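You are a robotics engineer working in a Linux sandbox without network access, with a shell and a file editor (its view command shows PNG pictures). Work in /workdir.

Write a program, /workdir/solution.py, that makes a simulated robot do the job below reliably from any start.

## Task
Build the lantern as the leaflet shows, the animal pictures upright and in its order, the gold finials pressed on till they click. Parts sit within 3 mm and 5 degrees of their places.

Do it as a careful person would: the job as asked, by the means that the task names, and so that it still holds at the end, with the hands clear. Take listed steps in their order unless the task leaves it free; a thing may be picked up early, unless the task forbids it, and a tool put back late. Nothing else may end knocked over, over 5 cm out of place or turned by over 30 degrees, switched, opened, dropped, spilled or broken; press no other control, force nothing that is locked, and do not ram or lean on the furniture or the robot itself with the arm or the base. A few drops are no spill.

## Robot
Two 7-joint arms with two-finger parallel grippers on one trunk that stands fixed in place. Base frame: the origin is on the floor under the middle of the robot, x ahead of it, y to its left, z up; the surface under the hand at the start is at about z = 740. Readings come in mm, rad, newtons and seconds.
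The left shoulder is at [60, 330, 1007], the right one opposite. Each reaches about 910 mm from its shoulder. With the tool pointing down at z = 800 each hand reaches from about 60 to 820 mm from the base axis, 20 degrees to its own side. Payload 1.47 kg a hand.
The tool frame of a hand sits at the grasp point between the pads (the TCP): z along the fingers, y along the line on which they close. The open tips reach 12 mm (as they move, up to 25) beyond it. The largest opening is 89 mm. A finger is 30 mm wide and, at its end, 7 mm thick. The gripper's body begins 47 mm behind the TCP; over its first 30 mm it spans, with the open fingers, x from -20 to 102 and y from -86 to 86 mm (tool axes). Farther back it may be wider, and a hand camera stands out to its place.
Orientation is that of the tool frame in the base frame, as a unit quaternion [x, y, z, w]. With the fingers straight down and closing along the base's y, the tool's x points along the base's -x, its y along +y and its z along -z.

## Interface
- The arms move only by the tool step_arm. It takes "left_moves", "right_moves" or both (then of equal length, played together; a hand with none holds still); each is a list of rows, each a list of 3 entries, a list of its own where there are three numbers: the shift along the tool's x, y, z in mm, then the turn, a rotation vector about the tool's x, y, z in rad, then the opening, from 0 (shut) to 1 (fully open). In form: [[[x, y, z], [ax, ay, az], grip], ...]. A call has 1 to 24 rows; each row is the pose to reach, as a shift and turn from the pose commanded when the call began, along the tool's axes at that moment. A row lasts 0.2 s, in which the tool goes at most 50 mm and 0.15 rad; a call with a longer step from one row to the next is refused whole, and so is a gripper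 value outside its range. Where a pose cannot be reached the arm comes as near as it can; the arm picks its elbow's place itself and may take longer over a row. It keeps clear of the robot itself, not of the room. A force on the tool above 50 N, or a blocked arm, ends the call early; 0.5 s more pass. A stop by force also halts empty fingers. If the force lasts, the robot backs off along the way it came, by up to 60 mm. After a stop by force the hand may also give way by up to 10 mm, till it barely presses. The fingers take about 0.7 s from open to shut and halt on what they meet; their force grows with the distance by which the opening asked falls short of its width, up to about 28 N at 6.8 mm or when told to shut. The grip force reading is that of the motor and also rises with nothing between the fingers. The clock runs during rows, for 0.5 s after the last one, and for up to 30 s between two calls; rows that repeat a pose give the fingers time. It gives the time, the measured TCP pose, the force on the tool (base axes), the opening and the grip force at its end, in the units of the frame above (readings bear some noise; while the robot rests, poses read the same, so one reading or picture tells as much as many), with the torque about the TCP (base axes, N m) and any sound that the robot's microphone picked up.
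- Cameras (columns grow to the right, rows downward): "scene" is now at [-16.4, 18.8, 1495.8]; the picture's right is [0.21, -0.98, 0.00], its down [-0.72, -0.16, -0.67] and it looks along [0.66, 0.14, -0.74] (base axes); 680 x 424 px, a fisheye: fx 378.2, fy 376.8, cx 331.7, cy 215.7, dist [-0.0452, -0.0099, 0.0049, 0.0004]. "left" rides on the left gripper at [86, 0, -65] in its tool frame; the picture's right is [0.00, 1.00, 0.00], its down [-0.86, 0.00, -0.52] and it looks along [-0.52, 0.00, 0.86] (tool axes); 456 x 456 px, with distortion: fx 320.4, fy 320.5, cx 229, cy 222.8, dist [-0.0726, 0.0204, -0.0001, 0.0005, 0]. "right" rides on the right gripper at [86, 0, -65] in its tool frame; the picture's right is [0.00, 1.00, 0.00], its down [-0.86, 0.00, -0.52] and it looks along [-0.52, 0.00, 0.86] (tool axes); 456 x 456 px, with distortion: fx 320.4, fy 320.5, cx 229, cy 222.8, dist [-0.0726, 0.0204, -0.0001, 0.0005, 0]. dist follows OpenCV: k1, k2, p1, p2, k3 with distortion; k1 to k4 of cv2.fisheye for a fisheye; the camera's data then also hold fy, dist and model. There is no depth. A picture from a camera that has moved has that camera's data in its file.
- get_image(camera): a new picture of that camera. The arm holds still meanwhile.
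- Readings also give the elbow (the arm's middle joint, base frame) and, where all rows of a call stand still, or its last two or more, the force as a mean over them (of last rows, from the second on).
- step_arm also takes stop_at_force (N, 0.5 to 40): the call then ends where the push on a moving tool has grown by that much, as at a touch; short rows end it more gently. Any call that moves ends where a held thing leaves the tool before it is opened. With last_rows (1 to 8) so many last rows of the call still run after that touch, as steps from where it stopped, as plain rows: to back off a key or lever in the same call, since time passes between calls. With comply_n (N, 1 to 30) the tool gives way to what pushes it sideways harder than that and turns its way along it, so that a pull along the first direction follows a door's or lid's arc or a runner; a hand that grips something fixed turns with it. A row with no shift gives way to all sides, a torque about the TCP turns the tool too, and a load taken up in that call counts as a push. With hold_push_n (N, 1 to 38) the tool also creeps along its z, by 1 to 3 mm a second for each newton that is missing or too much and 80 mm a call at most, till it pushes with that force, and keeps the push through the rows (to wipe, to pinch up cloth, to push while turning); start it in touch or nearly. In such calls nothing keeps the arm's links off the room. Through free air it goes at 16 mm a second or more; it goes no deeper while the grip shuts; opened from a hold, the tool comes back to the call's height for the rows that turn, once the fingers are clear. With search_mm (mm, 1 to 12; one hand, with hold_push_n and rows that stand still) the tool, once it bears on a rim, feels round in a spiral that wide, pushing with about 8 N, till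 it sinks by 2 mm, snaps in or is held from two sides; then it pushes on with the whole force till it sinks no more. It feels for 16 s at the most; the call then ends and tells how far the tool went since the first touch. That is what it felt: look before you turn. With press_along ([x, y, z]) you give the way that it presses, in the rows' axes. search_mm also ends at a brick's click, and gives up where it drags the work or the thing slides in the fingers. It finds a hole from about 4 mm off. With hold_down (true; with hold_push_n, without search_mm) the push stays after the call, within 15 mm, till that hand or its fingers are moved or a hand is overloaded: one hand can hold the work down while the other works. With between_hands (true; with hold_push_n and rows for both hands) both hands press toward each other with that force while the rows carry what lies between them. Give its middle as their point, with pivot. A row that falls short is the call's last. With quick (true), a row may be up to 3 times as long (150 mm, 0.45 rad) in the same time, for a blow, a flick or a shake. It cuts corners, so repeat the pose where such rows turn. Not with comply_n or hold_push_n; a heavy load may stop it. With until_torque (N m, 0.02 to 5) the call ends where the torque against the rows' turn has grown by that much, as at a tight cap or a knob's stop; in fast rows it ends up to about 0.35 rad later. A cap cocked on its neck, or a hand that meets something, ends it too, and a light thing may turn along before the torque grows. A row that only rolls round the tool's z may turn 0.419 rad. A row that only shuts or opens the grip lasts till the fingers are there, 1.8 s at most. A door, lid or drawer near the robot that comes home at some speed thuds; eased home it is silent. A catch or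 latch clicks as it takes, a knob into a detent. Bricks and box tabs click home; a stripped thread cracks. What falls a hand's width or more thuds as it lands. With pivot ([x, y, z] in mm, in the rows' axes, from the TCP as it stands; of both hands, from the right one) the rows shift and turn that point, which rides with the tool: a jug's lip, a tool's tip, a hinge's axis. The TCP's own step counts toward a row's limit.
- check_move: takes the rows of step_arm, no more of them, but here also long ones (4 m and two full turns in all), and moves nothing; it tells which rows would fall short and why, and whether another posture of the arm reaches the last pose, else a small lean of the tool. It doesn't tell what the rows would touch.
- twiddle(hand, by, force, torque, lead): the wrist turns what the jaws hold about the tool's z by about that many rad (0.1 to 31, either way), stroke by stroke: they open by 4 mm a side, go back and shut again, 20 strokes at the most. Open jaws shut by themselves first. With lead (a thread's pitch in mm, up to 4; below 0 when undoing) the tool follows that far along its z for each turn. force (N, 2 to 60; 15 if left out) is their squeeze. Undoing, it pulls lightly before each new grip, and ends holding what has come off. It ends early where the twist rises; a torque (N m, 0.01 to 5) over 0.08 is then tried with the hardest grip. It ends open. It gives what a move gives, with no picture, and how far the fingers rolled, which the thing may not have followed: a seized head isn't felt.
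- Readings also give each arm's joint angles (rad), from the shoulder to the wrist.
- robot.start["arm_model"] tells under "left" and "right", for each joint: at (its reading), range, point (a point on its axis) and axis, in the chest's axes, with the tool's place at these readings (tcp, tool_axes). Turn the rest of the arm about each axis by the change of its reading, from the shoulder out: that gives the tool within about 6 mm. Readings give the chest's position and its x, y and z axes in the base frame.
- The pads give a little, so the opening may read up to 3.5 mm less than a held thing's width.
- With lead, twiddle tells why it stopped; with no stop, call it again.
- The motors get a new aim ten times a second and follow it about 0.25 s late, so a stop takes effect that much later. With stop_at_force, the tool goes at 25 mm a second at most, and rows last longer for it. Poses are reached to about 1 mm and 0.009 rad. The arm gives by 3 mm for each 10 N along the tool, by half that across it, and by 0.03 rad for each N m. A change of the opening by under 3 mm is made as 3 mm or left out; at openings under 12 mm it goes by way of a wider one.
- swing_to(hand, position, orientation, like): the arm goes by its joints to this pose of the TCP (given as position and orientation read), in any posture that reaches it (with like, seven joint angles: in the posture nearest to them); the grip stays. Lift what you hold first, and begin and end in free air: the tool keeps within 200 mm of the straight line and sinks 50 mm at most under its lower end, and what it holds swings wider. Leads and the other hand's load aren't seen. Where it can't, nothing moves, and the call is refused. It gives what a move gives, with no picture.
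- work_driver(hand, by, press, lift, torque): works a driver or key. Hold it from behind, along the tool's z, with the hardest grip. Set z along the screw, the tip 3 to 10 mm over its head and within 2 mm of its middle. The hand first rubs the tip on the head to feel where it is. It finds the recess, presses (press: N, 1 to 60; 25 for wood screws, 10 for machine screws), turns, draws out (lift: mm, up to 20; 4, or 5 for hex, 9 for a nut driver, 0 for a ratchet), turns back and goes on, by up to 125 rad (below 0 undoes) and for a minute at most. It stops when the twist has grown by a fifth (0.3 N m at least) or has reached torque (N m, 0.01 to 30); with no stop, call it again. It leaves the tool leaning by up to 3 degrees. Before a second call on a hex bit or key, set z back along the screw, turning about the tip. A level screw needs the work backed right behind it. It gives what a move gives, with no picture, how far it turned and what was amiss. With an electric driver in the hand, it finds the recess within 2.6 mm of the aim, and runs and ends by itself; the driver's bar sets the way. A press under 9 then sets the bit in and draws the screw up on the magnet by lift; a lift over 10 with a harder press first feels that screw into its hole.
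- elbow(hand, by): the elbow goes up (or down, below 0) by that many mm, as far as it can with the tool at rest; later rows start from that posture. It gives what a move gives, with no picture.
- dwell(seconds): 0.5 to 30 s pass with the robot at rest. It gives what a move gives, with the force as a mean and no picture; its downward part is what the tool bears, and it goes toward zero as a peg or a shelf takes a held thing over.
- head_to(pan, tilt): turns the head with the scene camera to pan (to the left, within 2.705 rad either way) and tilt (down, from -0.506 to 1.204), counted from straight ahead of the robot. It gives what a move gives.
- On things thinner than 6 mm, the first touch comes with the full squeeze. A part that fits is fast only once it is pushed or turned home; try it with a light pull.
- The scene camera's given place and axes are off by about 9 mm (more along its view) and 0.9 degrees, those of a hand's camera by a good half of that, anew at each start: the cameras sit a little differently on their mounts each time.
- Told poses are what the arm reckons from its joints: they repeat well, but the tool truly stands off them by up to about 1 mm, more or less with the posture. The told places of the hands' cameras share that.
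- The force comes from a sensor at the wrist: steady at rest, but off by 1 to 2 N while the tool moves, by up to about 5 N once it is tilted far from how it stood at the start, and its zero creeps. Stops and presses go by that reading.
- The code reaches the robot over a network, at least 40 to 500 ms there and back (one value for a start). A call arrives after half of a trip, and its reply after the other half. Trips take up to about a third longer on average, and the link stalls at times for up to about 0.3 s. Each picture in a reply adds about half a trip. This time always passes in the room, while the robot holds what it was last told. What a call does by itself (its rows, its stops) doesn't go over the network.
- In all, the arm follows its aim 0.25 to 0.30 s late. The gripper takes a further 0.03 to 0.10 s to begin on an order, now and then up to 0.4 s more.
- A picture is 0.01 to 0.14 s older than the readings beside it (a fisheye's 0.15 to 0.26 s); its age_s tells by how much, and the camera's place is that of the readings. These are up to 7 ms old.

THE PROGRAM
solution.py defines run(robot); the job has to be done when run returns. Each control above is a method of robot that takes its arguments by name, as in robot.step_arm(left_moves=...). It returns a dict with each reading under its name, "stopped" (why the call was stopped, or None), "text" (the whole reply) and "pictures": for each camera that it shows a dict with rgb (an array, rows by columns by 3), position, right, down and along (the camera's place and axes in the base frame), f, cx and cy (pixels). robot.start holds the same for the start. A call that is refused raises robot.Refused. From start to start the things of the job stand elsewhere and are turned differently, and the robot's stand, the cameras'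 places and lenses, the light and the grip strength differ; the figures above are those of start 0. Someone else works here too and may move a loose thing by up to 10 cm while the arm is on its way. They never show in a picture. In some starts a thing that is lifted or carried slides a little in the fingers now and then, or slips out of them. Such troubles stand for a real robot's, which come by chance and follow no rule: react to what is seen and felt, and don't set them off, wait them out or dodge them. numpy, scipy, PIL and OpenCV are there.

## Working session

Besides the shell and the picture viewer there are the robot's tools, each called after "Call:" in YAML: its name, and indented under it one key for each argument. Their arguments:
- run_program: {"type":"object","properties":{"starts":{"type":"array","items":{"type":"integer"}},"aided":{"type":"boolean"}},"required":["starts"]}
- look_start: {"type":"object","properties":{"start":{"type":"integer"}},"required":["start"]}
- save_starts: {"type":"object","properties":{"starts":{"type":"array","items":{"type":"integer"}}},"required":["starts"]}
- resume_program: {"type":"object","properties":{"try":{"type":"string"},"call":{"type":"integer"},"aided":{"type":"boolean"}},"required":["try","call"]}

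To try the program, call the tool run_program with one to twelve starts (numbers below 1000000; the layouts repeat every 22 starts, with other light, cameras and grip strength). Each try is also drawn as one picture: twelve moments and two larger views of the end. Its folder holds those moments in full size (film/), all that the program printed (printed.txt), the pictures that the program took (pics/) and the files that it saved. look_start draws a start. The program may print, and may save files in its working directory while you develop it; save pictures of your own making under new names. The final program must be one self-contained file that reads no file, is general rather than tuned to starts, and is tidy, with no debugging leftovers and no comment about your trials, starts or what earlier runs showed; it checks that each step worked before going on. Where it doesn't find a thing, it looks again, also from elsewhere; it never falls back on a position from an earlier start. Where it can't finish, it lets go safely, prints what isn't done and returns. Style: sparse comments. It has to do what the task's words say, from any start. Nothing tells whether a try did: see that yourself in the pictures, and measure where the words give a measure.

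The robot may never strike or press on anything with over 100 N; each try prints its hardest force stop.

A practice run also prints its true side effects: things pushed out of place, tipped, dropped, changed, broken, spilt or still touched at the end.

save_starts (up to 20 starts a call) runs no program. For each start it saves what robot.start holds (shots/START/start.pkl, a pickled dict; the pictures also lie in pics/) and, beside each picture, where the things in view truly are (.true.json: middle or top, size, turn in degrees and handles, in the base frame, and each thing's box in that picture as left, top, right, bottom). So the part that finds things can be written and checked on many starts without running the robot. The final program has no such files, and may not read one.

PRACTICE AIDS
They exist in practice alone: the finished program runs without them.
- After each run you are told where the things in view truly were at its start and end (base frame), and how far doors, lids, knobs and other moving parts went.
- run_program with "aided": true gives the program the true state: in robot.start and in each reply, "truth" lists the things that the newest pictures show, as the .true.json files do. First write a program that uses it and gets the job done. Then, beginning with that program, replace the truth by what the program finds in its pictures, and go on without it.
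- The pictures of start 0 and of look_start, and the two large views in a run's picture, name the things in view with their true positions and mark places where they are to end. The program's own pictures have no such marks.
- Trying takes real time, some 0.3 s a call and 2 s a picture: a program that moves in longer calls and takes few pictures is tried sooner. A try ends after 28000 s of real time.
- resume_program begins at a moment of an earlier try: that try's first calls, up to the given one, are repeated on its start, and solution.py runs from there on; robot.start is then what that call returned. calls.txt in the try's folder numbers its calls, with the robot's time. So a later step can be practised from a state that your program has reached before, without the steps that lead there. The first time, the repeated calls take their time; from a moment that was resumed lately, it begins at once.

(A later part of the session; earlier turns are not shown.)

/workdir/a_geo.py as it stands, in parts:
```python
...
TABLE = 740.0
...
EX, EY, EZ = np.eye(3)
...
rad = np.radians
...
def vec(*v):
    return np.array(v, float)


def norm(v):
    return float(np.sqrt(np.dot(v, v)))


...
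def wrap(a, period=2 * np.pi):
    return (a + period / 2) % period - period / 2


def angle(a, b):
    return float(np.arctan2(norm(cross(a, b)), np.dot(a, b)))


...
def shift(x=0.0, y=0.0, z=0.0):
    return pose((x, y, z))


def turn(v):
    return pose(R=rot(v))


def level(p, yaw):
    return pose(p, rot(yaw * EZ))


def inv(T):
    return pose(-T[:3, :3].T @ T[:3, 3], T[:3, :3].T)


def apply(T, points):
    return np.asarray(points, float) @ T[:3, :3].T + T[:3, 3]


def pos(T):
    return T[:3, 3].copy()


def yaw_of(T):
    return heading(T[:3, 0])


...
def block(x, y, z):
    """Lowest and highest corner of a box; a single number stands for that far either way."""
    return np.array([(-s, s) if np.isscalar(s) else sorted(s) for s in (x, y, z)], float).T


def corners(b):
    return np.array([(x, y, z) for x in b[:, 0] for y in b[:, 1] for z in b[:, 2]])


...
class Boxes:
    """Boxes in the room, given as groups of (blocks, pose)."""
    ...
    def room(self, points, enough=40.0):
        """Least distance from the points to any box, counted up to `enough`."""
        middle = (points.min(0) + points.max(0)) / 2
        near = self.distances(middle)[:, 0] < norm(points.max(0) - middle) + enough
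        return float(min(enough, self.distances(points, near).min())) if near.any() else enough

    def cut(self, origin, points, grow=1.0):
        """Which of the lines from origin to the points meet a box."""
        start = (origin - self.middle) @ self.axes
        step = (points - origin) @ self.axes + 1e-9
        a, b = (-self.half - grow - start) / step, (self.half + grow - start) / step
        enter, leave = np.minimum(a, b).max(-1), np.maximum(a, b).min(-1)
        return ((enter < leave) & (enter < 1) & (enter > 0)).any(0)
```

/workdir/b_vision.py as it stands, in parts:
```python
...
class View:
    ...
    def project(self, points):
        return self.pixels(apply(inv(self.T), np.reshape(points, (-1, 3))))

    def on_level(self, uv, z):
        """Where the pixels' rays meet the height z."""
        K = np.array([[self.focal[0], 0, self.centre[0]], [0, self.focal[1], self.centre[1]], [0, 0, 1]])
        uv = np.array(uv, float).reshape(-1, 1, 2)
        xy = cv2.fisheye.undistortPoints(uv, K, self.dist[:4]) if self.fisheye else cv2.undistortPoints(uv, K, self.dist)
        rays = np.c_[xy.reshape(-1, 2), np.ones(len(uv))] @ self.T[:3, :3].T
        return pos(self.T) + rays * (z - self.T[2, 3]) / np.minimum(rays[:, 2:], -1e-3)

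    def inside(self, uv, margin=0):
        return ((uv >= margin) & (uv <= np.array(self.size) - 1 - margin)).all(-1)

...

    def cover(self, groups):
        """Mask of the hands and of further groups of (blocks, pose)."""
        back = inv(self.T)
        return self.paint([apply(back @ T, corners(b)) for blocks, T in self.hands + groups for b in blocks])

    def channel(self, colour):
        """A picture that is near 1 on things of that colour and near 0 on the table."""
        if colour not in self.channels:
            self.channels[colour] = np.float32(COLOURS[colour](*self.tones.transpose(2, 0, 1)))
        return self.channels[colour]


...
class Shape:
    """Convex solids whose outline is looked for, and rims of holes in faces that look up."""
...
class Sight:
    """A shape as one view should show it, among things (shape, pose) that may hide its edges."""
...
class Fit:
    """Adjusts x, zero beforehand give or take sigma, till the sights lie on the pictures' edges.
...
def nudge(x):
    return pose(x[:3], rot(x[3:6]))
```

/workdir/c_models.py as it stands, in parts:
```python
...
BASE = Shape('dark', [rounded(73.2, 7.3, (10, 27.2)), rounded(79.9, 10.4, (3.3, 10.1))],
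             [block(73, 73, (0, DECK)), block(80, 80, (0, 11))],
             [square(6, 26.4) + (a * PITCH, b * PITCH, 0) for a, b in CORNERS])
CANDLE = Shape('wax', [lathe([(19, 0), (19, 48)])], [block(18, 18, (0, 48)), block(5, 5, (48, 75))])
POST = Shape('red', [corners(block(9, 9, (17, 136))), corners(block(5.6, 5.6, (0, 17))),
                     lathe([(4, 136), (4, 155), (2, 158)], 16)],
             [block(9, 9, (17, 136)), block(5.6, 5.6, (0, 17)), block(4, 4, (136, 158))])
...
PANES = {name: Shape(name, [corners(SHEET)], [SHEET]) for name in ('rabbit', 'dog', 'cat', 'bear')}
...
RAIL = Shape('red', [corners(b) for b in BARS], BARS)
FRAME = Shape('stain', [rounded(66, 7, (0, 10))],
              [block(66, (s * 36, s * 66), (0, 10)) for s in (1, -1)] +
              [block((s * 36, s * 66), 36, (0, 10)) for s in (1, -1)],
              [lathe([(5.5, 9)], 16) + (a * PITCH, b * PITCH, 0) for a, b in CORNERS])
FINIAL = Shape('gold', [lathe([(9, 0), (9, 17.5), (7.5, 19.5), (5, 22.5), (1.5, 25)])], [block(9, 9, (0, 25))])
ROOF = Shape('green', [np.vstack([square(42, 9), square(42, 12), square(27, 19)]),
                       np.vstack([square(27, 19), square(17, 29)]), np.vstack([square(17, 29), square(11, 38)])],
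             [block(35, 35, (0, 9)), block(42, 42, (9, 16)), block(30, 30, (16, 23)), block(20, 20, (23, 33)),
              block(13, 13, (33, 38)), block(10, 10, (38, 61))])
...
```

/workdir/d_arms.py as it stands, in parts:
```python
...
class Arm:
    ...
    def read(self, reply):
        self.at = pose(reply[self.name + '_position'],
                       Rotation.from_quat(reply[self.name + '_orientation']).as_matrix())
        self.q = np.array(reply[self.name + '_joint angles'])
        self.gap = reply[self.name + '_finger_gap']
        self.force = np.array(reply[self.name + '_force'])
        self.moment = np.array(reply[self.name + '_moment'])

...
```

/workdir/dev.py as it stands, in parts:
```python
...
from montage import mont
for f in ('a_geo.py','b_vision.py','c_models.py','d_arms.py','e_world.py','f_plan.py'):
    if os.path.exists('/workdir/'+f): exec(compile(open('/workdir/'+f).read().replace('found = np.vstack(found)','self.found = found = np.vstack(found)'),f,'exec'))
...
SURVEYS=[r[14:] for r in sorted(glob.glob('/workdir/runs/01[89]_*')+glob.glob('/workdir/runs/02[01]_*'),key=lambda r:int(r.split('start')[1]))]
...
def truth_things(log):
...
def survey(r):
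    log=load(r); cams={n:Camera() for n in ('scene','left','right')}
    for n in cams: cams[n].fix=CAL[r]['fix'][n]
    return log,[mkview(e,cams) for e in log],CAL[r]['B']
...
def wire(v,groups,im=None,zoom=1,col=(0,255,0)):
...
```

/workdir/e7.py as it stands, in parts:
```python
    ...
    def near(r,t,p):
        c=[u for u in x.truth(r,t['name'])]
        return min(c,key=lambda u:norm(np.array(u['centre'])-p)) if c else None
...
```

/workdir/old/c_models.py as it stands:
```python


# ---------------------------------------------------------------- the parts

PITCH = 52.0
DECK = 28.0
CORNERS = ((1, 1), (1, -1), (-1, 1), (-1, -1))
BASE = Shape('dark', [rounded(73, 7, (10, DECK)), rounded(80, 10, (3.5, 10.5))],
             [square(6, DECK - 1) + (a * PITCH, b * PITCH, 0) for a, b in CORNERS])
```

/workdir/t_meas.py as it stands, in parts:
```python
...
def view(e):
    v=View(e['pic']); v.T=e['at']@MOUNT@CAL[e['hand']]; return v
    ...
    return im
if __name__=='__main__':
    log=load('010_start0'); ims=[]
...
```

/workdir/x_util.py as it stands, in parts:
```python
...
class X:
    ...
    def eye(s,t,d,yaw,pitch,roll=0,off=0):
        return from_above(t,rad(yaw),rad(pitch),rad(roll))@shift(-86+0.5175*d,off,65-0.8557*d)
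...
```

View /tmp/m.png

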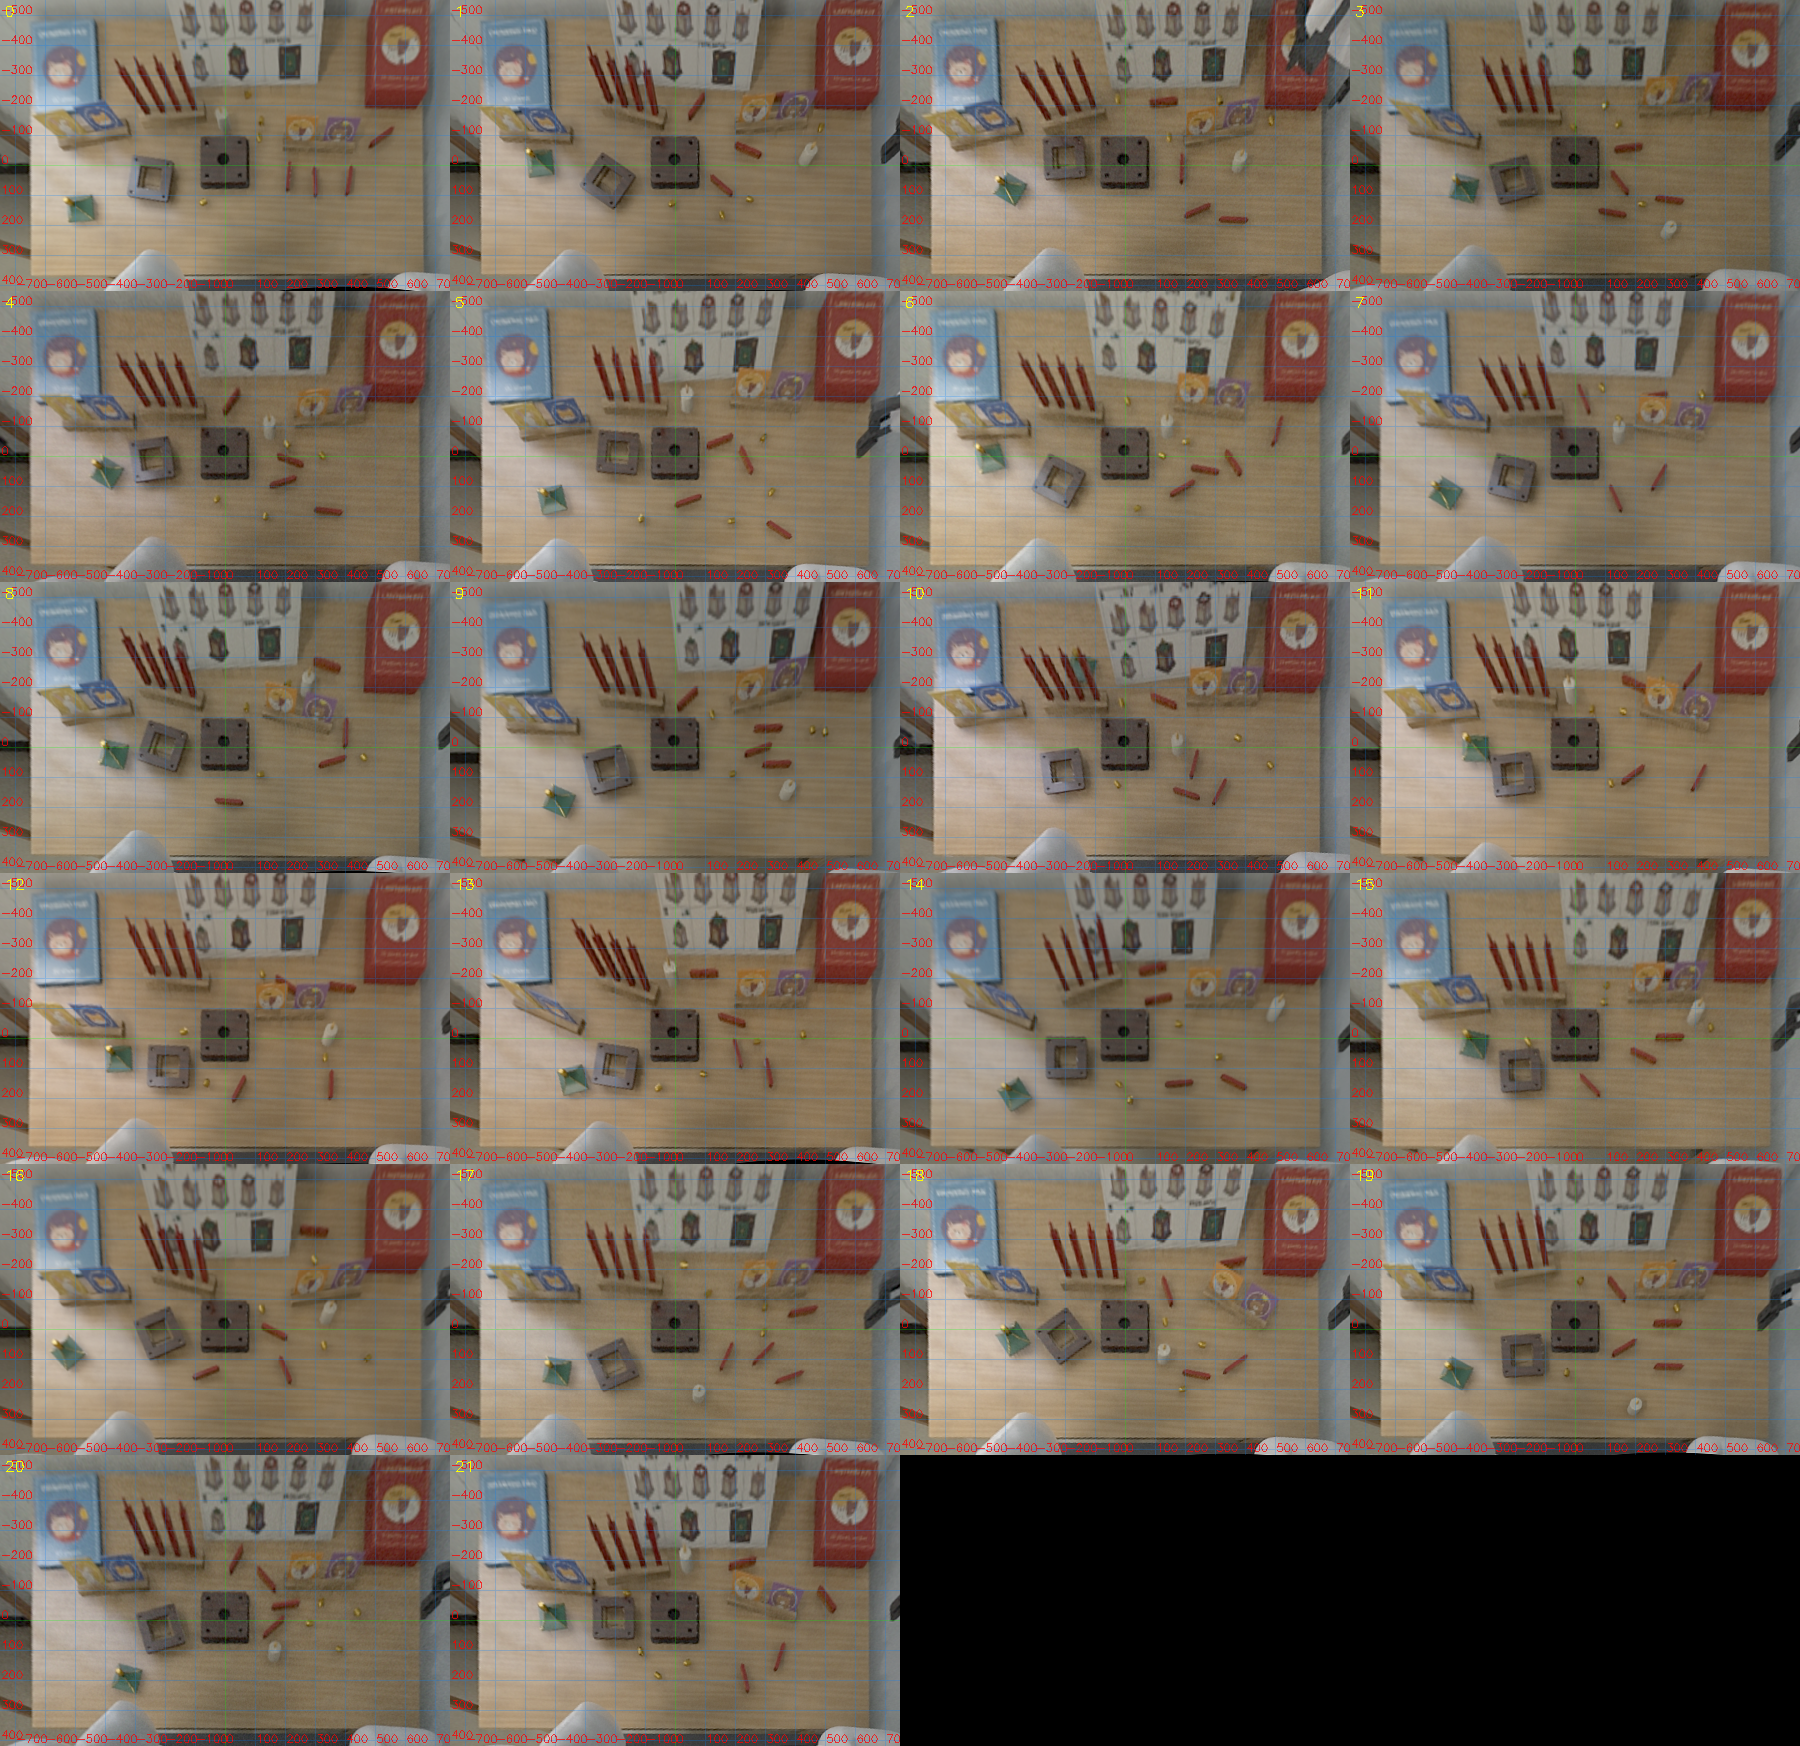

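```bash
cd /workdir && python3 - <<'E'
s=open('b_vision.py').read()
old=s[s.index("    def cover(self, groups):"):s.index("    def channel(self, colour):")]
new='''    def clear(self, groups, z):
        """Mask of the pixels that see down to the height z past the hands and the groups of (blocks, pose)."""
        width, height = (n // 4 for n in self.size)
        uv = np.stack(np.meshgrid(np.arange(width), np.arange(height)), -1) * 4 + 1.5
        hidden = Boxes(self.hands + groups).cut(pos(self.T), self.on_level(uv, z), 3.0)
        return cv2.resize(np.float32(~hidden).reshape(height, width), self.size, interpolation=cv2.INTER_NEAREST)

'''
s=s.replace(old,new)
s+='''

def correlate(view, shape, T, clear, span):
    """T slid over its level, by up to span pixels, to where the shape stands out most; and by how much it does."""
    image = np.minimum(view.channel(shape.colour), 1) * clear
    uv = view.project(apply(T, shape.points))
    ring = int(np.clip(np.ptp(uv, axis=0).min() / 4, 3, 8))
    low = np.floor(uv.min(0)).astype(int) - ring - 1
    size = np.ceil(uv.max(0)).astype(int) + ring + 2 - low
    if size.max() > 700:
        return 0.0, T
    inner = np.zeros(size[::-1], np.uint8)
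    for solid in shape.solids:
        cv2.fillConvexPoly(inner, cv2.convexHull(np.rint((uv[solid] - low) * 8).astype(np.int32)), 1, shift=3)
    outer = cv2.dilate(inner, np.ones((2 * ring + 1,) * 2, np.uint8)) - inner
    inner -= cv2.erode(inner, np.ones((3 * ring | 1,) * 2, np.uint8))
    move = np.array([[1, 0, span - low[0]], [0, 1, span - low[1]]], float)
    windows = [cv2.warpAffine(i, move, tuple(int(n) for n in size + 2 * span)) for i in (image, clear)]
    means = []
    for mask, least in ((inner, 0.7), (outer, 0.2)):
        total, share = (cv2.matchTemplate(w, np.float32(mask) / max(int(mask.sum()), 1), cv2.TM_CCORR) for w in windows)
        means.append(total / np.maximum(share, least))
    _, contrast, _, at = cv2.minMaxLoc(means[0] - means[1])
    middle = apply(T, shape.middle)
    return contrast, shift(*(view.on_level(view.project(middle) + at - span, middle[2])[0] - middle)) @ T


def search(view, shape, rests, groups, allowed):
    """(contrast, pose) wherever the view shows something like the shape lying in one of the rests."""
    outline = apply(rests[0], shape.points)
    clear = view.clear(groups, outline[:, 2].max())
    v, u = np.nonzero(cv2.blur(view.channel(shape.colour) * clear, (3, 3)) > 0.35)
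    if not len(u):
        return []
    width = norm(np.ptp(outline, axis=0))
    seeds = view.on_level(np.c_[u, v], apply(rests[0], shape.middle)[2])
    seeds = seeds[allowed(seeds)]
    _, cell, counts = np.unique(np.floor(seeds[:, :2] / (0.5 * width + 15)) @ (1, 1000), False, True, True)
    found = []
    for k in np.argsort(-counts)[:40]:
        seed = seeds[cell == k].mean(0)
        span = int(0.4 * width * view.focal[0] / norm(seed - pos(view.T))) + 3
        T = None
        for reach in (span, span // 3 + 2):
            seed = seed if T is None else apply(T, shape.middle)
            contrast, T = max((correlate(view, shape, shift(*(seed - apply(rest, shape.middle))[:2]) @ rest, clear, reach)
                               for rest in rests), key=lambda c: c[0])
        if contrast > 0.12 and allowed(apply(T, [shape.middle]))[0]:
            found.append((contrast, T))
    return found
'''
open('b_vision.py','w').write(s)
s=open('c_models.py').read()
s=s.replace('''
MOUNT = ''','''
POST_SPACING = 50.0
POST_ROW = Shape('red', [POST.points[s] + (k * POST_SPACING, 0, 0) for k in (-1.5, -0.5, 0.5, 1.5) for s in POST.solids[::2]],
                 [block(84, 9, (0, 158))])


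def plain(colour, *blocks):
    return Shape(colour, [corners(b) for b in blocks], blocks)


LEAFLET = plain('paper', block((0, 3), 210, (0, 299)))
CARTON = plain('red', block(140, 90, (0, 55)))
PAD = plain('paper', block(148, 105, (0, 10)))
RACK = plain(None, block(108, 25, (0, 26)))
STAND = plain(None, block(118, 25, (0, 20)))
REST = plain(None, block(45, 45, (0, 16)))

MOUNT = ''')
open('c_models.py','w').write(s)
E
cat > e_world.py <<'E'


# ---------------------------------------------------------------- what stands where

def spun(T, period, count):
    return [turn(period * k / count * EZ) @ T for k in range(count)]


class Thing:
    def __init__(self, shape, T):
        self.shape, self.T = shape, T

    @property
    def middle(self):
        return apply(self.T, self.shape.middle)


class World:
    def __init__(self):
        self.things = []
        self.low, self.high = vec(150, -700), vec(1150, 900)

    def add(self, shape, T):
        self.things.append(Thing(shape, T))
        return self.things[-1]

    def others(self, *without):
        return [(t.shape, t.T) for t in self.things if t not in without]

    def groups(self, *without):
        return [(shape.blocks, T) for shape, T in self.others(*without)]

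    def on_table(self, points, margin=0.0):
        return ((points[:, :2] > self.low + margin) & (points[:, :2] < self.high - margin)).all(1)

    def find_table(self, view):
        grid = np.stack(np.meshgrid(np.arange(100, 1300, 4.0), np.arange(-900, 1100, 4.0), [TABLE]), -1)[:, :, 0]
        uv = np.float32(view.project(grid).reshape(grid.shape[:2] + (2,)))
        wood = (cv2.remap(view.channel('paper'), uv, None, cv2.INTER_LINEAR, borderValue=1) < 0.55) & (
            cv2.remap(view.channel('hole'), uv, None, cv2.INTER_LINEAR) < 0.9)
        _, labels = cv2.connectedComponents(cv2.morphologyEx(np.uint8(wood), cv2.MORPH_OPEN, np.ones((15, 15))))
        top = labels == 1 + np.argmax(np.bincount(labels.ravel(), minlength=2)[1:])
        for k in (0, 1):
            lines = np.ma.array(grid[..., k], mask=~top)
            self.low[k] = np.percentile(lines.min(1 - k).compressed(), 35)
            self.high[k] = np.percentile(lines.max(1 - k).compressed(), 80)

    def slide(self, views, shape, T, without=(), sigma=(8, 8, 0.15), reaches=(6, 4, 3, 2, 2)):
        """Fit a thing's place and turn on its level."""
        middle = apply(T, shape.middle)
        views = [v for v in views if v.inside(v.project(middle), -10)[0]]
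        sights = [Sight(v, shape, self.others(*without)) for v in views]

        def moved(x):
            return level(middle + (x[0], x[1], 0), x[2]) @ shift(*-middle) @ T

        fit = Fit(sights, lambda x: [inv(v.T) @ moved(x) for v in views], sigma, reaches)
        return fit, moved(fit.x)

    def find(self, views, shape, rests, count=1, without=(), near=None):
        """Up to `count` poses of things of that shape which aren't known yet, the clearest first."""
        groups = self.groups(*without)
        taken = Boxes(groups)

        def allowed(points):
            return self.on_table(points) & (True if near is None else np.hypot(*(points - near[0]).T[:2]) < near[1])

        def distinct(found):
            kept = []
            for score, T in sorted(found, key=lambda f: -f[0]):
                spot = apply(T, shape.middle)
                if all(norm(spot - apply(other, shape.middle)) > 25 for _, other in kept):
                    kept.append((score, T))
            return kept

        fitted = []
        for contrast, T in distinct(c for v in views for c in search(v, shape, rests, groups, allowed))[:count + 4]:
            fit, T = self.slide(views, shape, T, without)
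            if taken.room(apply(T, [shape.middle])) > 6:
                fitted.append((contrast * fit.score, T))
                DEBUG.append((round(contrast,2),round(fit.score,2),fit.tried,T))
        return distinct(fitted)[:count]
E
cat > t_find.py <<'E'
from dev import *
import time, dev
DEBUG=dev.DEBUG=[]
def scene_fix(v,B):
    v.camera.fix=np.eye(4); S=[Sight(v,BASE)]
    f=Fit(S,lambda x:[inv(v.told@nudge(x))@B],[5,5,8,.012,.012,.012],(15,10,7,5,3,2)); v.camera.fix=nudge(f.x); return f
Z=lambda z: shift(z=TABLE+z)
def one(r):
    out=[r]
    log,V,B=survey(r); scene_fix(V[0],B); W=World(); W.find_table(V[0]); out.append('table %s %s'%(W.low-pos(B)[:2],W.high-pos(B)[:2]))
    views=[V[i] for i in (0,1,2,3,4,10,11)]
    tr=truth_things(log)
    todo=[('base',BASE,spun(Z(0),np.pi/2,6),1,V[:1]),('leaflet',LEAFLET,[turn(a*EZ)@Z(0)@turn(rad(31)*EY) for a in rad([0,-8,8,-16,16])],1,V[:1]),('carton',CARTON,spun(Z(0),np.pi,12),1,V[:1]),('pad',PAD,spun(Z(0),np.pi,12),1,V[:1]),
      ('row',POST_ROW,spun(Z(9),np.pi,24),1,views)]+[(n,PANES[n],spun(Z(6),np.pi,12),1,views) for n in ('dog','bear','cat','rabbit')]+[
      ('frame',FRAME,spun(Z(16),np.pi/2,6),1,views),('roof',ROOF,spun(Z(0),np.pi/2,6),1,views),('candle',CANDLE,[Z(0)],1,views),('rail',RAIL,spun(Z(0),np.pi,12),4,views),('finial',FINIAL,spun(Z(9)@turn(-np.pi/2*EY),2*np.pi,12),4,views)]
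    for n,sh,rests,c,vs in todo:
        t=time.time(); DEBUG.clear(); F=W.find(vs,sh,rests,c); s=''
        for sc,T in F:
            if n=='row':
                for k in (-1.5,-.5,.5,1.5): W.add(POST,T@shift(50*k))
                W.add(RACK,T@shift(z=-9)); P=[pos(x[2]) for x in tr if x[0]=='post']; s+=' err %s'%(pos(T)-np.mean(P,0))[:2]; continue
            th=W.add(sh,T); m=[x for x in tr if x[0]==n]
            if m:
                x=min(m,key=lambda x:norm(pos(x[2])-pos(T))); d=norm(apply(x[2],sh.middle)-th.middle)
                dy=np.degrees(wrap(yaw_of(x[2])-yaw_of(T),np.pi/2 if n in('frame','roof') else np.pi)) if n not in('finial','candle') else np.degrees(angle(x[2][:3,2],T[:3,2]))
                s+=(' err %.1f/%.0f'%(d,dy)) if d<30 else ' far'
            else: s+=' at %s %.0f'%((pos(T)-pos(B))[:2].round(),np.degrees(yaw_of(T)))
        out.append('%-7s %.1fs%s | %s'%(n,time.time()-t,s,' '.join('%.2f*%.2f'%d[:2] for d in sorted(DEBUG,key=lambda d:-d[0]*d[1]))))
    im=wire(V[0],W.groups(),zoom=2); cv2.imwrite('/tmp/f%s.png'%r[-3:],im)
    return '\n'.join(out)
if __name__=='__main__':
    from multiprocessing import Pool
    cv2.setNumThreads(1)
    sel=[SURVEYS[int(a)] for a in sys.argv[1:]] or SURVEYS
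    for o in Pool(2).imap(one,sel): print(o,flush=True)
E
OMP_NUM_THREADS=1 OPENBLAS_NUM_THREADS=1 timeout 550 python3 t_find.py 14 7
```

```text
021_start234
table [-370.79 -645.56] [485.21 654.44]
base    2.4s at [0. 0.] -0 | 0.62*0.98 0.82*0.43 0.50*0.42 0.50*0.38 0.58*0.30
leaflet 2.7s at [257. -72.] 1 | 0.24*0.47 0.23*0.16 0.20*0.13 0.15*0.17 0.25*0.10
carton  3.2s at [ 323. -556.] -2 | 0.79*0.68 0.22*0.33 0.20*0.36 0.22*0.31 0.24*0.17
pad     5.0s at [336. 524.] 3 | 0.30*0.76 0.20*0.36 0.23*0.25 0.17*0.28
row     27.0s err [0.97 0.08] | 0.58*0.44 0.43*0.43 0.40*0.29 0.50*0.15 0.48*0.02
dog     4.7s err 0.9/0 | 0.54*0.56 0.22*0.16 0.19*0.12 0.24*0.08
bear    3.4s err 1.8/-1 | 0.38*0.54 0.35*0.15 0.35*0.12 0.12*0.23 0.16*0.10
cat     5.9s err 0.2/-0 | 0.37*0.64 0.25*0.07 0.14*0.12 0.19*0.08
rabbit  6.0s err 2.0/1 | 0.48*0.54 0.35*0.24 0.31*0.22 0.29*0.08
frame   15.6s err 1.3/1 | 0.76*0.54 0.52*0.24 0.26*0.13 0.29*0.07 0.32*0.06
roof    3.1s err 1.7/-0 | 0.74*0.84 0.15*0.19 0.16*0.15
candle  3.4s err 3.8/0 | 0.77*0.71
rail    7.7s err 3.5/0 err 1.7/-1 err 1.1/-0 err 2.8/-1 | 0.76*0.66 0.69*0.55 0.67*0.53 0.54*0.60
finial  3.0s err 1.6/15 far far err 0.5/17 | 0.64*0.70 0.68*0.62 0.65*0.64 0.67*0.61
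020_start227
table [-363.43 -645.84] [272.57 658.16]
base    2.5s at [0. 0.] -0 | 0.63*0.98 0.81*0.44 0.49*0.55 0.50*0.35 0.51*0.33
leaflet 2.2s at [-157.  139.] -13 | 0.13*0.20 0.21*0.11 0.15*0.10
carton  3.0s at [ 126. -511.] 165 | 0.24*0.14
pad     4.6s at [-322. -334.] 81 | 0.25*0.06
row     32.0s err [-0.56  0.65] | 0.50*0.60 0.38*0.42 0.43*0.18 0.51*0.14 0.49*0.10
dog     2.4s err 2.4/-0 | 0.60*0.59
bear    2.1s err 2.0/0 | 0.37*0.65
cat     6.7s err 1.5/1 | 0.38*0.51 0.45*0.17 0.33*0.14 0.20*0.10
rabbit  8.4s err 4.0/1 | 0.51*0.48 0.43*0.11 0.23*0.08 0.22*0.08 0.22*0.05
frame   12.6s err 0.7/0 | 0.54*0.56 0.34*0.15 0.30*0.17 0.28*0.08
roof    1.8s err 0.9/-0 | 0.76*0.83 0.17*0.53
candle  2.2s err 1.6/0 | 0.66*0.93 0.31*0.21 0.35*0.07
rail    6.4s err 2.4/-1 err 1.0/-0 err 2.0/1 err 3.4/1 | 0.68*0.63 0.65*0.63 0.58*0.70 0.66*0.57 0.34*0.42 0.38*0.37 0.39*0.36 0.18*0.22
finial  2.3s far far err 1.1/10 far | 0.72*0.91 0.72*0.72 0.73*0.70 0.70*0.73
```

```bash
cd /workdir && python3 - <<'E'
s=open('b_vision.py').read()
s=s.replace('''def correlate(view, shape, T, clear, span):''','''def correlate(view, shape, T, image, clear, span):''')
s=s.replace('''    image = np.minimum(view.channel(shape.colour), 1) * clear
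    uv = view.project(apply(T, shape.points))''','''    uv = view.project(apply(T, shape.points))''')
s=s.replace('''    v, u = np.nonzero(cv2.blur(view.channel(shape.colour) * clear, (3, 3)) > 0.35)''','''    image = np.minimum(view.channel(shape.colour), 1) * clear
    v, u = np.nonzero(cv2.blur(image, (3, 3)) > 0.35)''')
old=s[s.index("        T = None\n        for reach in (span"):s.index("        if contrast > 0.12")]
new='''        for reach in (span, span // 3 + 2):
            contrast, T = max((correlate(view, shape, shift(*(seed - apply(rest, shape.middle))[:2]) @ rest,
                                         image, clear, reach) for rest in rests), key=lambda c: c[0])
            seed = apply(T, shape.middle)
            if contrast < 0.1:
                break
'''
s=s.replace(old,new)
open('b_vision.py','w').write(s)
s=open('e_world.py').read()
old=s[s.index("        for k in (0, 1):\n            lines"):s.index("    def slide(")]
new='''        x, y = (np.ma.array(grid[..., k], mask=~top) for k in (0, 1))
        self.low = vec(np.percentile(x.min(1).compressed(), 35), np.percentile(y.min(0).compressed(), 35))
        self.high[1] = np.percentile(y.max(0).compressed(), 80)

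'''
s=s.replace(old,new)
old=s[s.index("        fitted = []"):]
new='''        fitted = []
        for view in views:
            for contrast, T in distinct(search(view, shape, rests, groups, allowed))[:count + 2]:
                fit, T = self.slide(views, shape, T, without)
                if taken.room(apply(T, [shape.middle])) > 6:
                    fitted = distinct(fitted + [(contrast * fit.score, T)])
                    DEBUG.append((round(contrast,2),round(fit.score,2),fit.tried,T))
            if len(fitted) >= count and fitted[count - 1][0] > 0.3:
                break
        return fitted[:count]
'''
s=s.replace(old,new)
open('e_world.py','w').write(s)
s=open('t_find.py').read()
s=s.replace("' '.join('%.2f*%.2f'%d[:2] for d in sorted(DEBUG,key=lambda d:-d[0]*d[1]))","' '.join('%.2f'%f[0] for f in F)+' / '+' '.join('%.2f*%.2f'%d[:2] for d in sorted(DEBUG,key=lambda d:-d[0]*d[1]) if all(norm(pos(d[3])-pos(T))>25 for _,T in F))[:19]")
open('t_find.py','w').write(s)
E
export OMP_NUM_THREADS=1 OPENBLAS_NUM_THREADS=1; time timeout 570 python3 t_find.py > /tmp/find.txt; for k in table base leaflet carton pad row; do grep "^$k" /tmp/find.txt; done
```

```text
table [-375.08 -658.33] [610.92 685.67]
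table [-364.18 -648.12] [609.82 655.88]
table [-364.9  -652.86] [609.1  659.14]
table [-360.14 -643.71] [609.86 656.29]
table [-363.49 -644.65] [610.51 655.35]
table [-364.04 -641.75] [609.96 674.25]
table [-368.13 -646.03] [609.87 693.97]
table [-363.43 -645.84] [610.57 658.16]
table [-364.5  -645.94] [609.5  710.06]
table [-374.42 -649.97] [559.58 658.03]
table [-360.22 -643.9 ] [609.78 648.1 ]
table [-381.14 -644.73] [560.86 747.27]
table [-363.89 -650.29] [610.11 747.31]
table [-368.18 -651.73] [609.82 668.27]
table [-370.79 -645.56] [559.21 654.44]
table [-374.42 -647.6 ] [559.58 652.4 ]
table [-363.45 -647.82] [610.55 652.18]
base    3.6s at [0. 0.] 0 | 0.65 / 0.91*0.53 0.73*0.35
base    3.3s at [-0. -0.] 0 | 0.68 / 0.82*0.38 0.73*0.40
base    3.4s at [ 95. 503.] 18 | 0.40 / 0.72*0.49 0.80*0.43
base    3.1s at [0. 0.] 0 | 0.67 / 0.73*0.54 0.51*0.33
base    2.7s at [-0.  0.] -0 | 0.68 / 0.75*0.52 0.69*0.35
base    2.8s at [-0.  0.] -0 | 0.62 / 0.69*0.50 0.63*0.33
base    3.3s at [-0. -0.] -0 | 0.68 / 0.80*0.38 0.73*0.37
base    3.2s at [0. 0.] -0 | 0.61 / 0.81*0.44 0.52*0.44
base    2.9s at [0. 0.] -1 | 0.67 / 0.73*0.46 0.83*0.33
base    3.1s at [0. 0.] 0 | 0.66 / 0.81*0.53 0.61*0.39
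base    2.6s at [0. 0.] -0 | 0.66 / 0.83*0.52 0.88*0.47
base    2.7s at [  9. 724.] -0 | 0.46 / 0.73*0.42 0.76*0.40
base    2.0s at [ 23. 729.] -1 | 0.53 / 0.72*0.44 0.73*0.30
base    2.4s at [0. 0.] -0 | 0.65 / 0.62*0.42 0.60*0.35
base    2.5s at [0. 0.] -0 | 0.61 / 0.82*0.43 0.58*0.30
base    2.2s at [0. 0.] -0 | 0.64 / 0.69*0.53 0.64*0.36
base    3.3s at [-0. -0.] -0 | 0.66 / 0.80*0.38 0.85*0.33
leaflet 4.1s at [265. -99.] 2 | 0.13 / 0.30*0.25 0.26*0.07
leaflet 3.7s at [258. -38.] -4 | 0.11 / 0.22*0.38 0.22*0.14
leaflet 3.7s at [ 258. -172.] 1 | 0.14 / 0.23*0.25 0.25*0.14
leaflet 3.1s at [264. -64.] 0 | 0.10 / 0.22*0.25 0.22*0.25
leaflet 3.1s at [ 267. -128.] 1 | 0.12 / 0.22*0.25 0.23*0.20
leaflet 3.0s at [ 255. -100.] 4 | 0.08 / 0.23*0.15 0.20*0.11
leaflet 3.1s at [135. 515.] -19 | 0.05 / 0.19*0.26 0.23*0.21
leaflet 3.2s at [ 270. -114.] -2 | 0.13 / 0.22*0.17 0.20*0.12
leaflet 3.4s at [ 491. -459.] 1 | 0.07 / 0.26*0.20 0.24*0.21
leaflet 2.8s at [ 257. -227.] 2 | 0.11 / 0.23*0.14 0.22*0.13
leaflet 2.9s at [ 231. -178.] 8 | 0.09 / 0.23*0.23 0.25*0.16
leaflet 3.1s at [200. 572.] -16 | 0.03 / 0.26*0.11 0.25*0.10
leaflet 2.4s at [-251.  753.] -20 | 0.10 / 0.27*0.15 0.26*0.15
leaflet 2.8s at [ 278. -193.] 0 | 0.11 / 0.21*0.19 0.22*0.13
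leaflet 2.8s at [257. -72.] 1 | 0.11 / 0.24*0.16 0.25*0.10
leaflet 2.4s at [ 249. -195.] 2 | 0.08 / 0.22*0.16
leaflet 3.6s at [ 493. -441.] 0 | 0.07 / 0.23*0.13 0.23*0.08
carton  3.0s at [ 332. -559.] -2 | 0.56 / 0.20*0.28 0.25*0.18
carton  2.8s at [ 327. -557.] -2 | 0.54 / 0.29*0.43
carton  4.8s at [ 326. -558.] -2 | 0.63 / 0.30*0.40 0.19*0.23
carton  4.6s at [ 320. -546.] -7 | 0.44 / 0.40*0.30 0.24*0.20
carton  3.3s at [ 320. -548.] -6 | 0.46 / 0.20*0.16
carton  3.9s at [ 322. -559.] -3 | 0.53 / 0.23*0.24 0.23*0.23
carton  2.9s at [ 323. -555.] -2 | 0.54 / 0.20*0.19 0.24*0.15
carton  3.4s at [ 322. -556.] -2 | 0.47 / 0.31*0.23 0.24*0.14
carton  3.4s at [ 321. -558.] -3 | 0.54 / 0.27*0.16 0.19*0.13
carton  3.4s at [ 328. -546.] -1 | 0.71 / 0.27*0.42 0.26*0.35
carton  3.1s at [ 324. -555.] -2 | 0.55 / 0.28*0.54 0.20*0.14
carton  2.4s at [ 317. -549.] -6 | 0.51 / 0.25*0.19
carton  2.5s at [ 321. -557.] -2 | 0.47 / 0.22*0.17 0.22*0.16
carton  3.1s at [ 324. -553.] -4 | 0.63 / 0.21*0.30 0.21*0.08
carton  2.2s at [ 323. -556.] -2 | 0.53 / 0.22*0.33 0.24*0.17
carton  2.4s at [ 327. -557.] -2 | 0.54 / 0.27*0.37 0.24*0.15
carton  3.9s at [ 328. -552.] -5 | 0.56 / 0.25*0.35
pad     8.1s at [331. 527.] 3 | 0.27 / 0.27*0.58 0.29*0.44
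pad     6.3s at [353. 527.] 3 | 0.23 / 0.26*0.24 0.25*0.03
pad     8.2s at [335. 525.] 3 | 0.37 / 0.31*0.46 0.26*0.34
pad     6.9s at [366. 526.] 3 | 0.22 / 0.26*0.28 0.23*0.17
pad     7.1s at [359. 526.] 3 | 0.22 / 0.31*0.49 0.26*0.27
pad     7.2s at [328. 522.] 3 | 0.30 / 0.34*0.44 0.25*0.07
pad     8.2s at [362. -34.] 84 | 0.17 / 0.27*0.43 0.25*0.33
pad     7.0s at [375. 526.] 3 | 0.21 / 0.33*0.45 0.25*0.06
pad     7.1s at [343. 526.] 2 | 0.27 / 0.32*0.45 0.32*0.38
pad     5.9s at [326. 526.] 3 | 0.32 / 0.22*0.32
pad     5.5s at [329. 519.] 3 | 0.29 / 0.33*0.50 0.26*0.37
pad     7.2s at [362. -95.] 88 | 0.17 / 0.30*0.34
pad     6.7s at [324. 524.] 3 | 0.38 / 0.36*0.48 0.31*0.47
pad     6.6s at [330. 526.] 3 | 0.32 / 0.31*0.44 0.25*0.27
pad     5.0s at [336. 524.] 3 | 0.22 / 0.20*0.36 0.25*0.19
pad     5.6s at [333. 522.] 3 | 0.26 / 0.18*0.25 0.22*0.16
pad     6.9s at [330. 523.] 3 | 0.21 / 0.40*0.51 0.29*0.47
row     6.7s err [-0.16 -2.32] | 0.37 / 0.52*0.20 0.48*0.08
row     6.6s err [ 0.6  -0.82] | 0.31 / 0.49*0.13 0.49*0.02
row     11.5s err [0.39 0.87] | 0.38 / 0.61*0.45 0.59*0.40
row     34.4s err [ 1.2  -0.21] | 0.27 / 0.40*0.24 0.40*0.21
row     28.5s err [0.6  0.98] | 0.28 / 0.61*0.36 0.58*0.36
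row     32.0s err [0.63 0.21] | 0.30 / 0.27*0.74 0.38*0.52
row     9.7s err [ 0.54 -0.06] | 0.35 / 0.51*0.10 0.49*0.06
row     6.4s err [-0.23  0.71] | 0.30 / 0.52*0.19 0.49*0.02
row     6.2s err [ 0.99 -0.78] | 0.35 / 0.51*0.08 0.49*0.06
row     5.6s err [ 1.75 -1.67] | 0.36 / 0.49*0.09 0.53*0.03
row     6.1s err [ 1.08 -0.  ] | 0.41 / 0.50*0.19 0.48*0.06
row     3.3s err [ 0.08 -1.67] | 0.35 / 0.51*0.06 0.50*0.04
row     5.2s err [0.06 0.02] | 0.39 / 0.52*0.14 0.49*0.04
row     6.8s err [-0.34 -0.49] | 0.34 / 0.51*0.30 0.48*0.09
row     23.7s err [1.01 0.15] | 0.26 / 0.43*0.43 0.40*0.29
row     23.7s err [ 187.28 -597.54] | 0.22 / 0.64*0.32 0.47*0.36
row     6.8s err [ 0.21 -0.77] | 0.30 / 0.50*0.06 0.50*0.05
real	9m30.025s
user	0m0.537s
sys	0m0.092s
```

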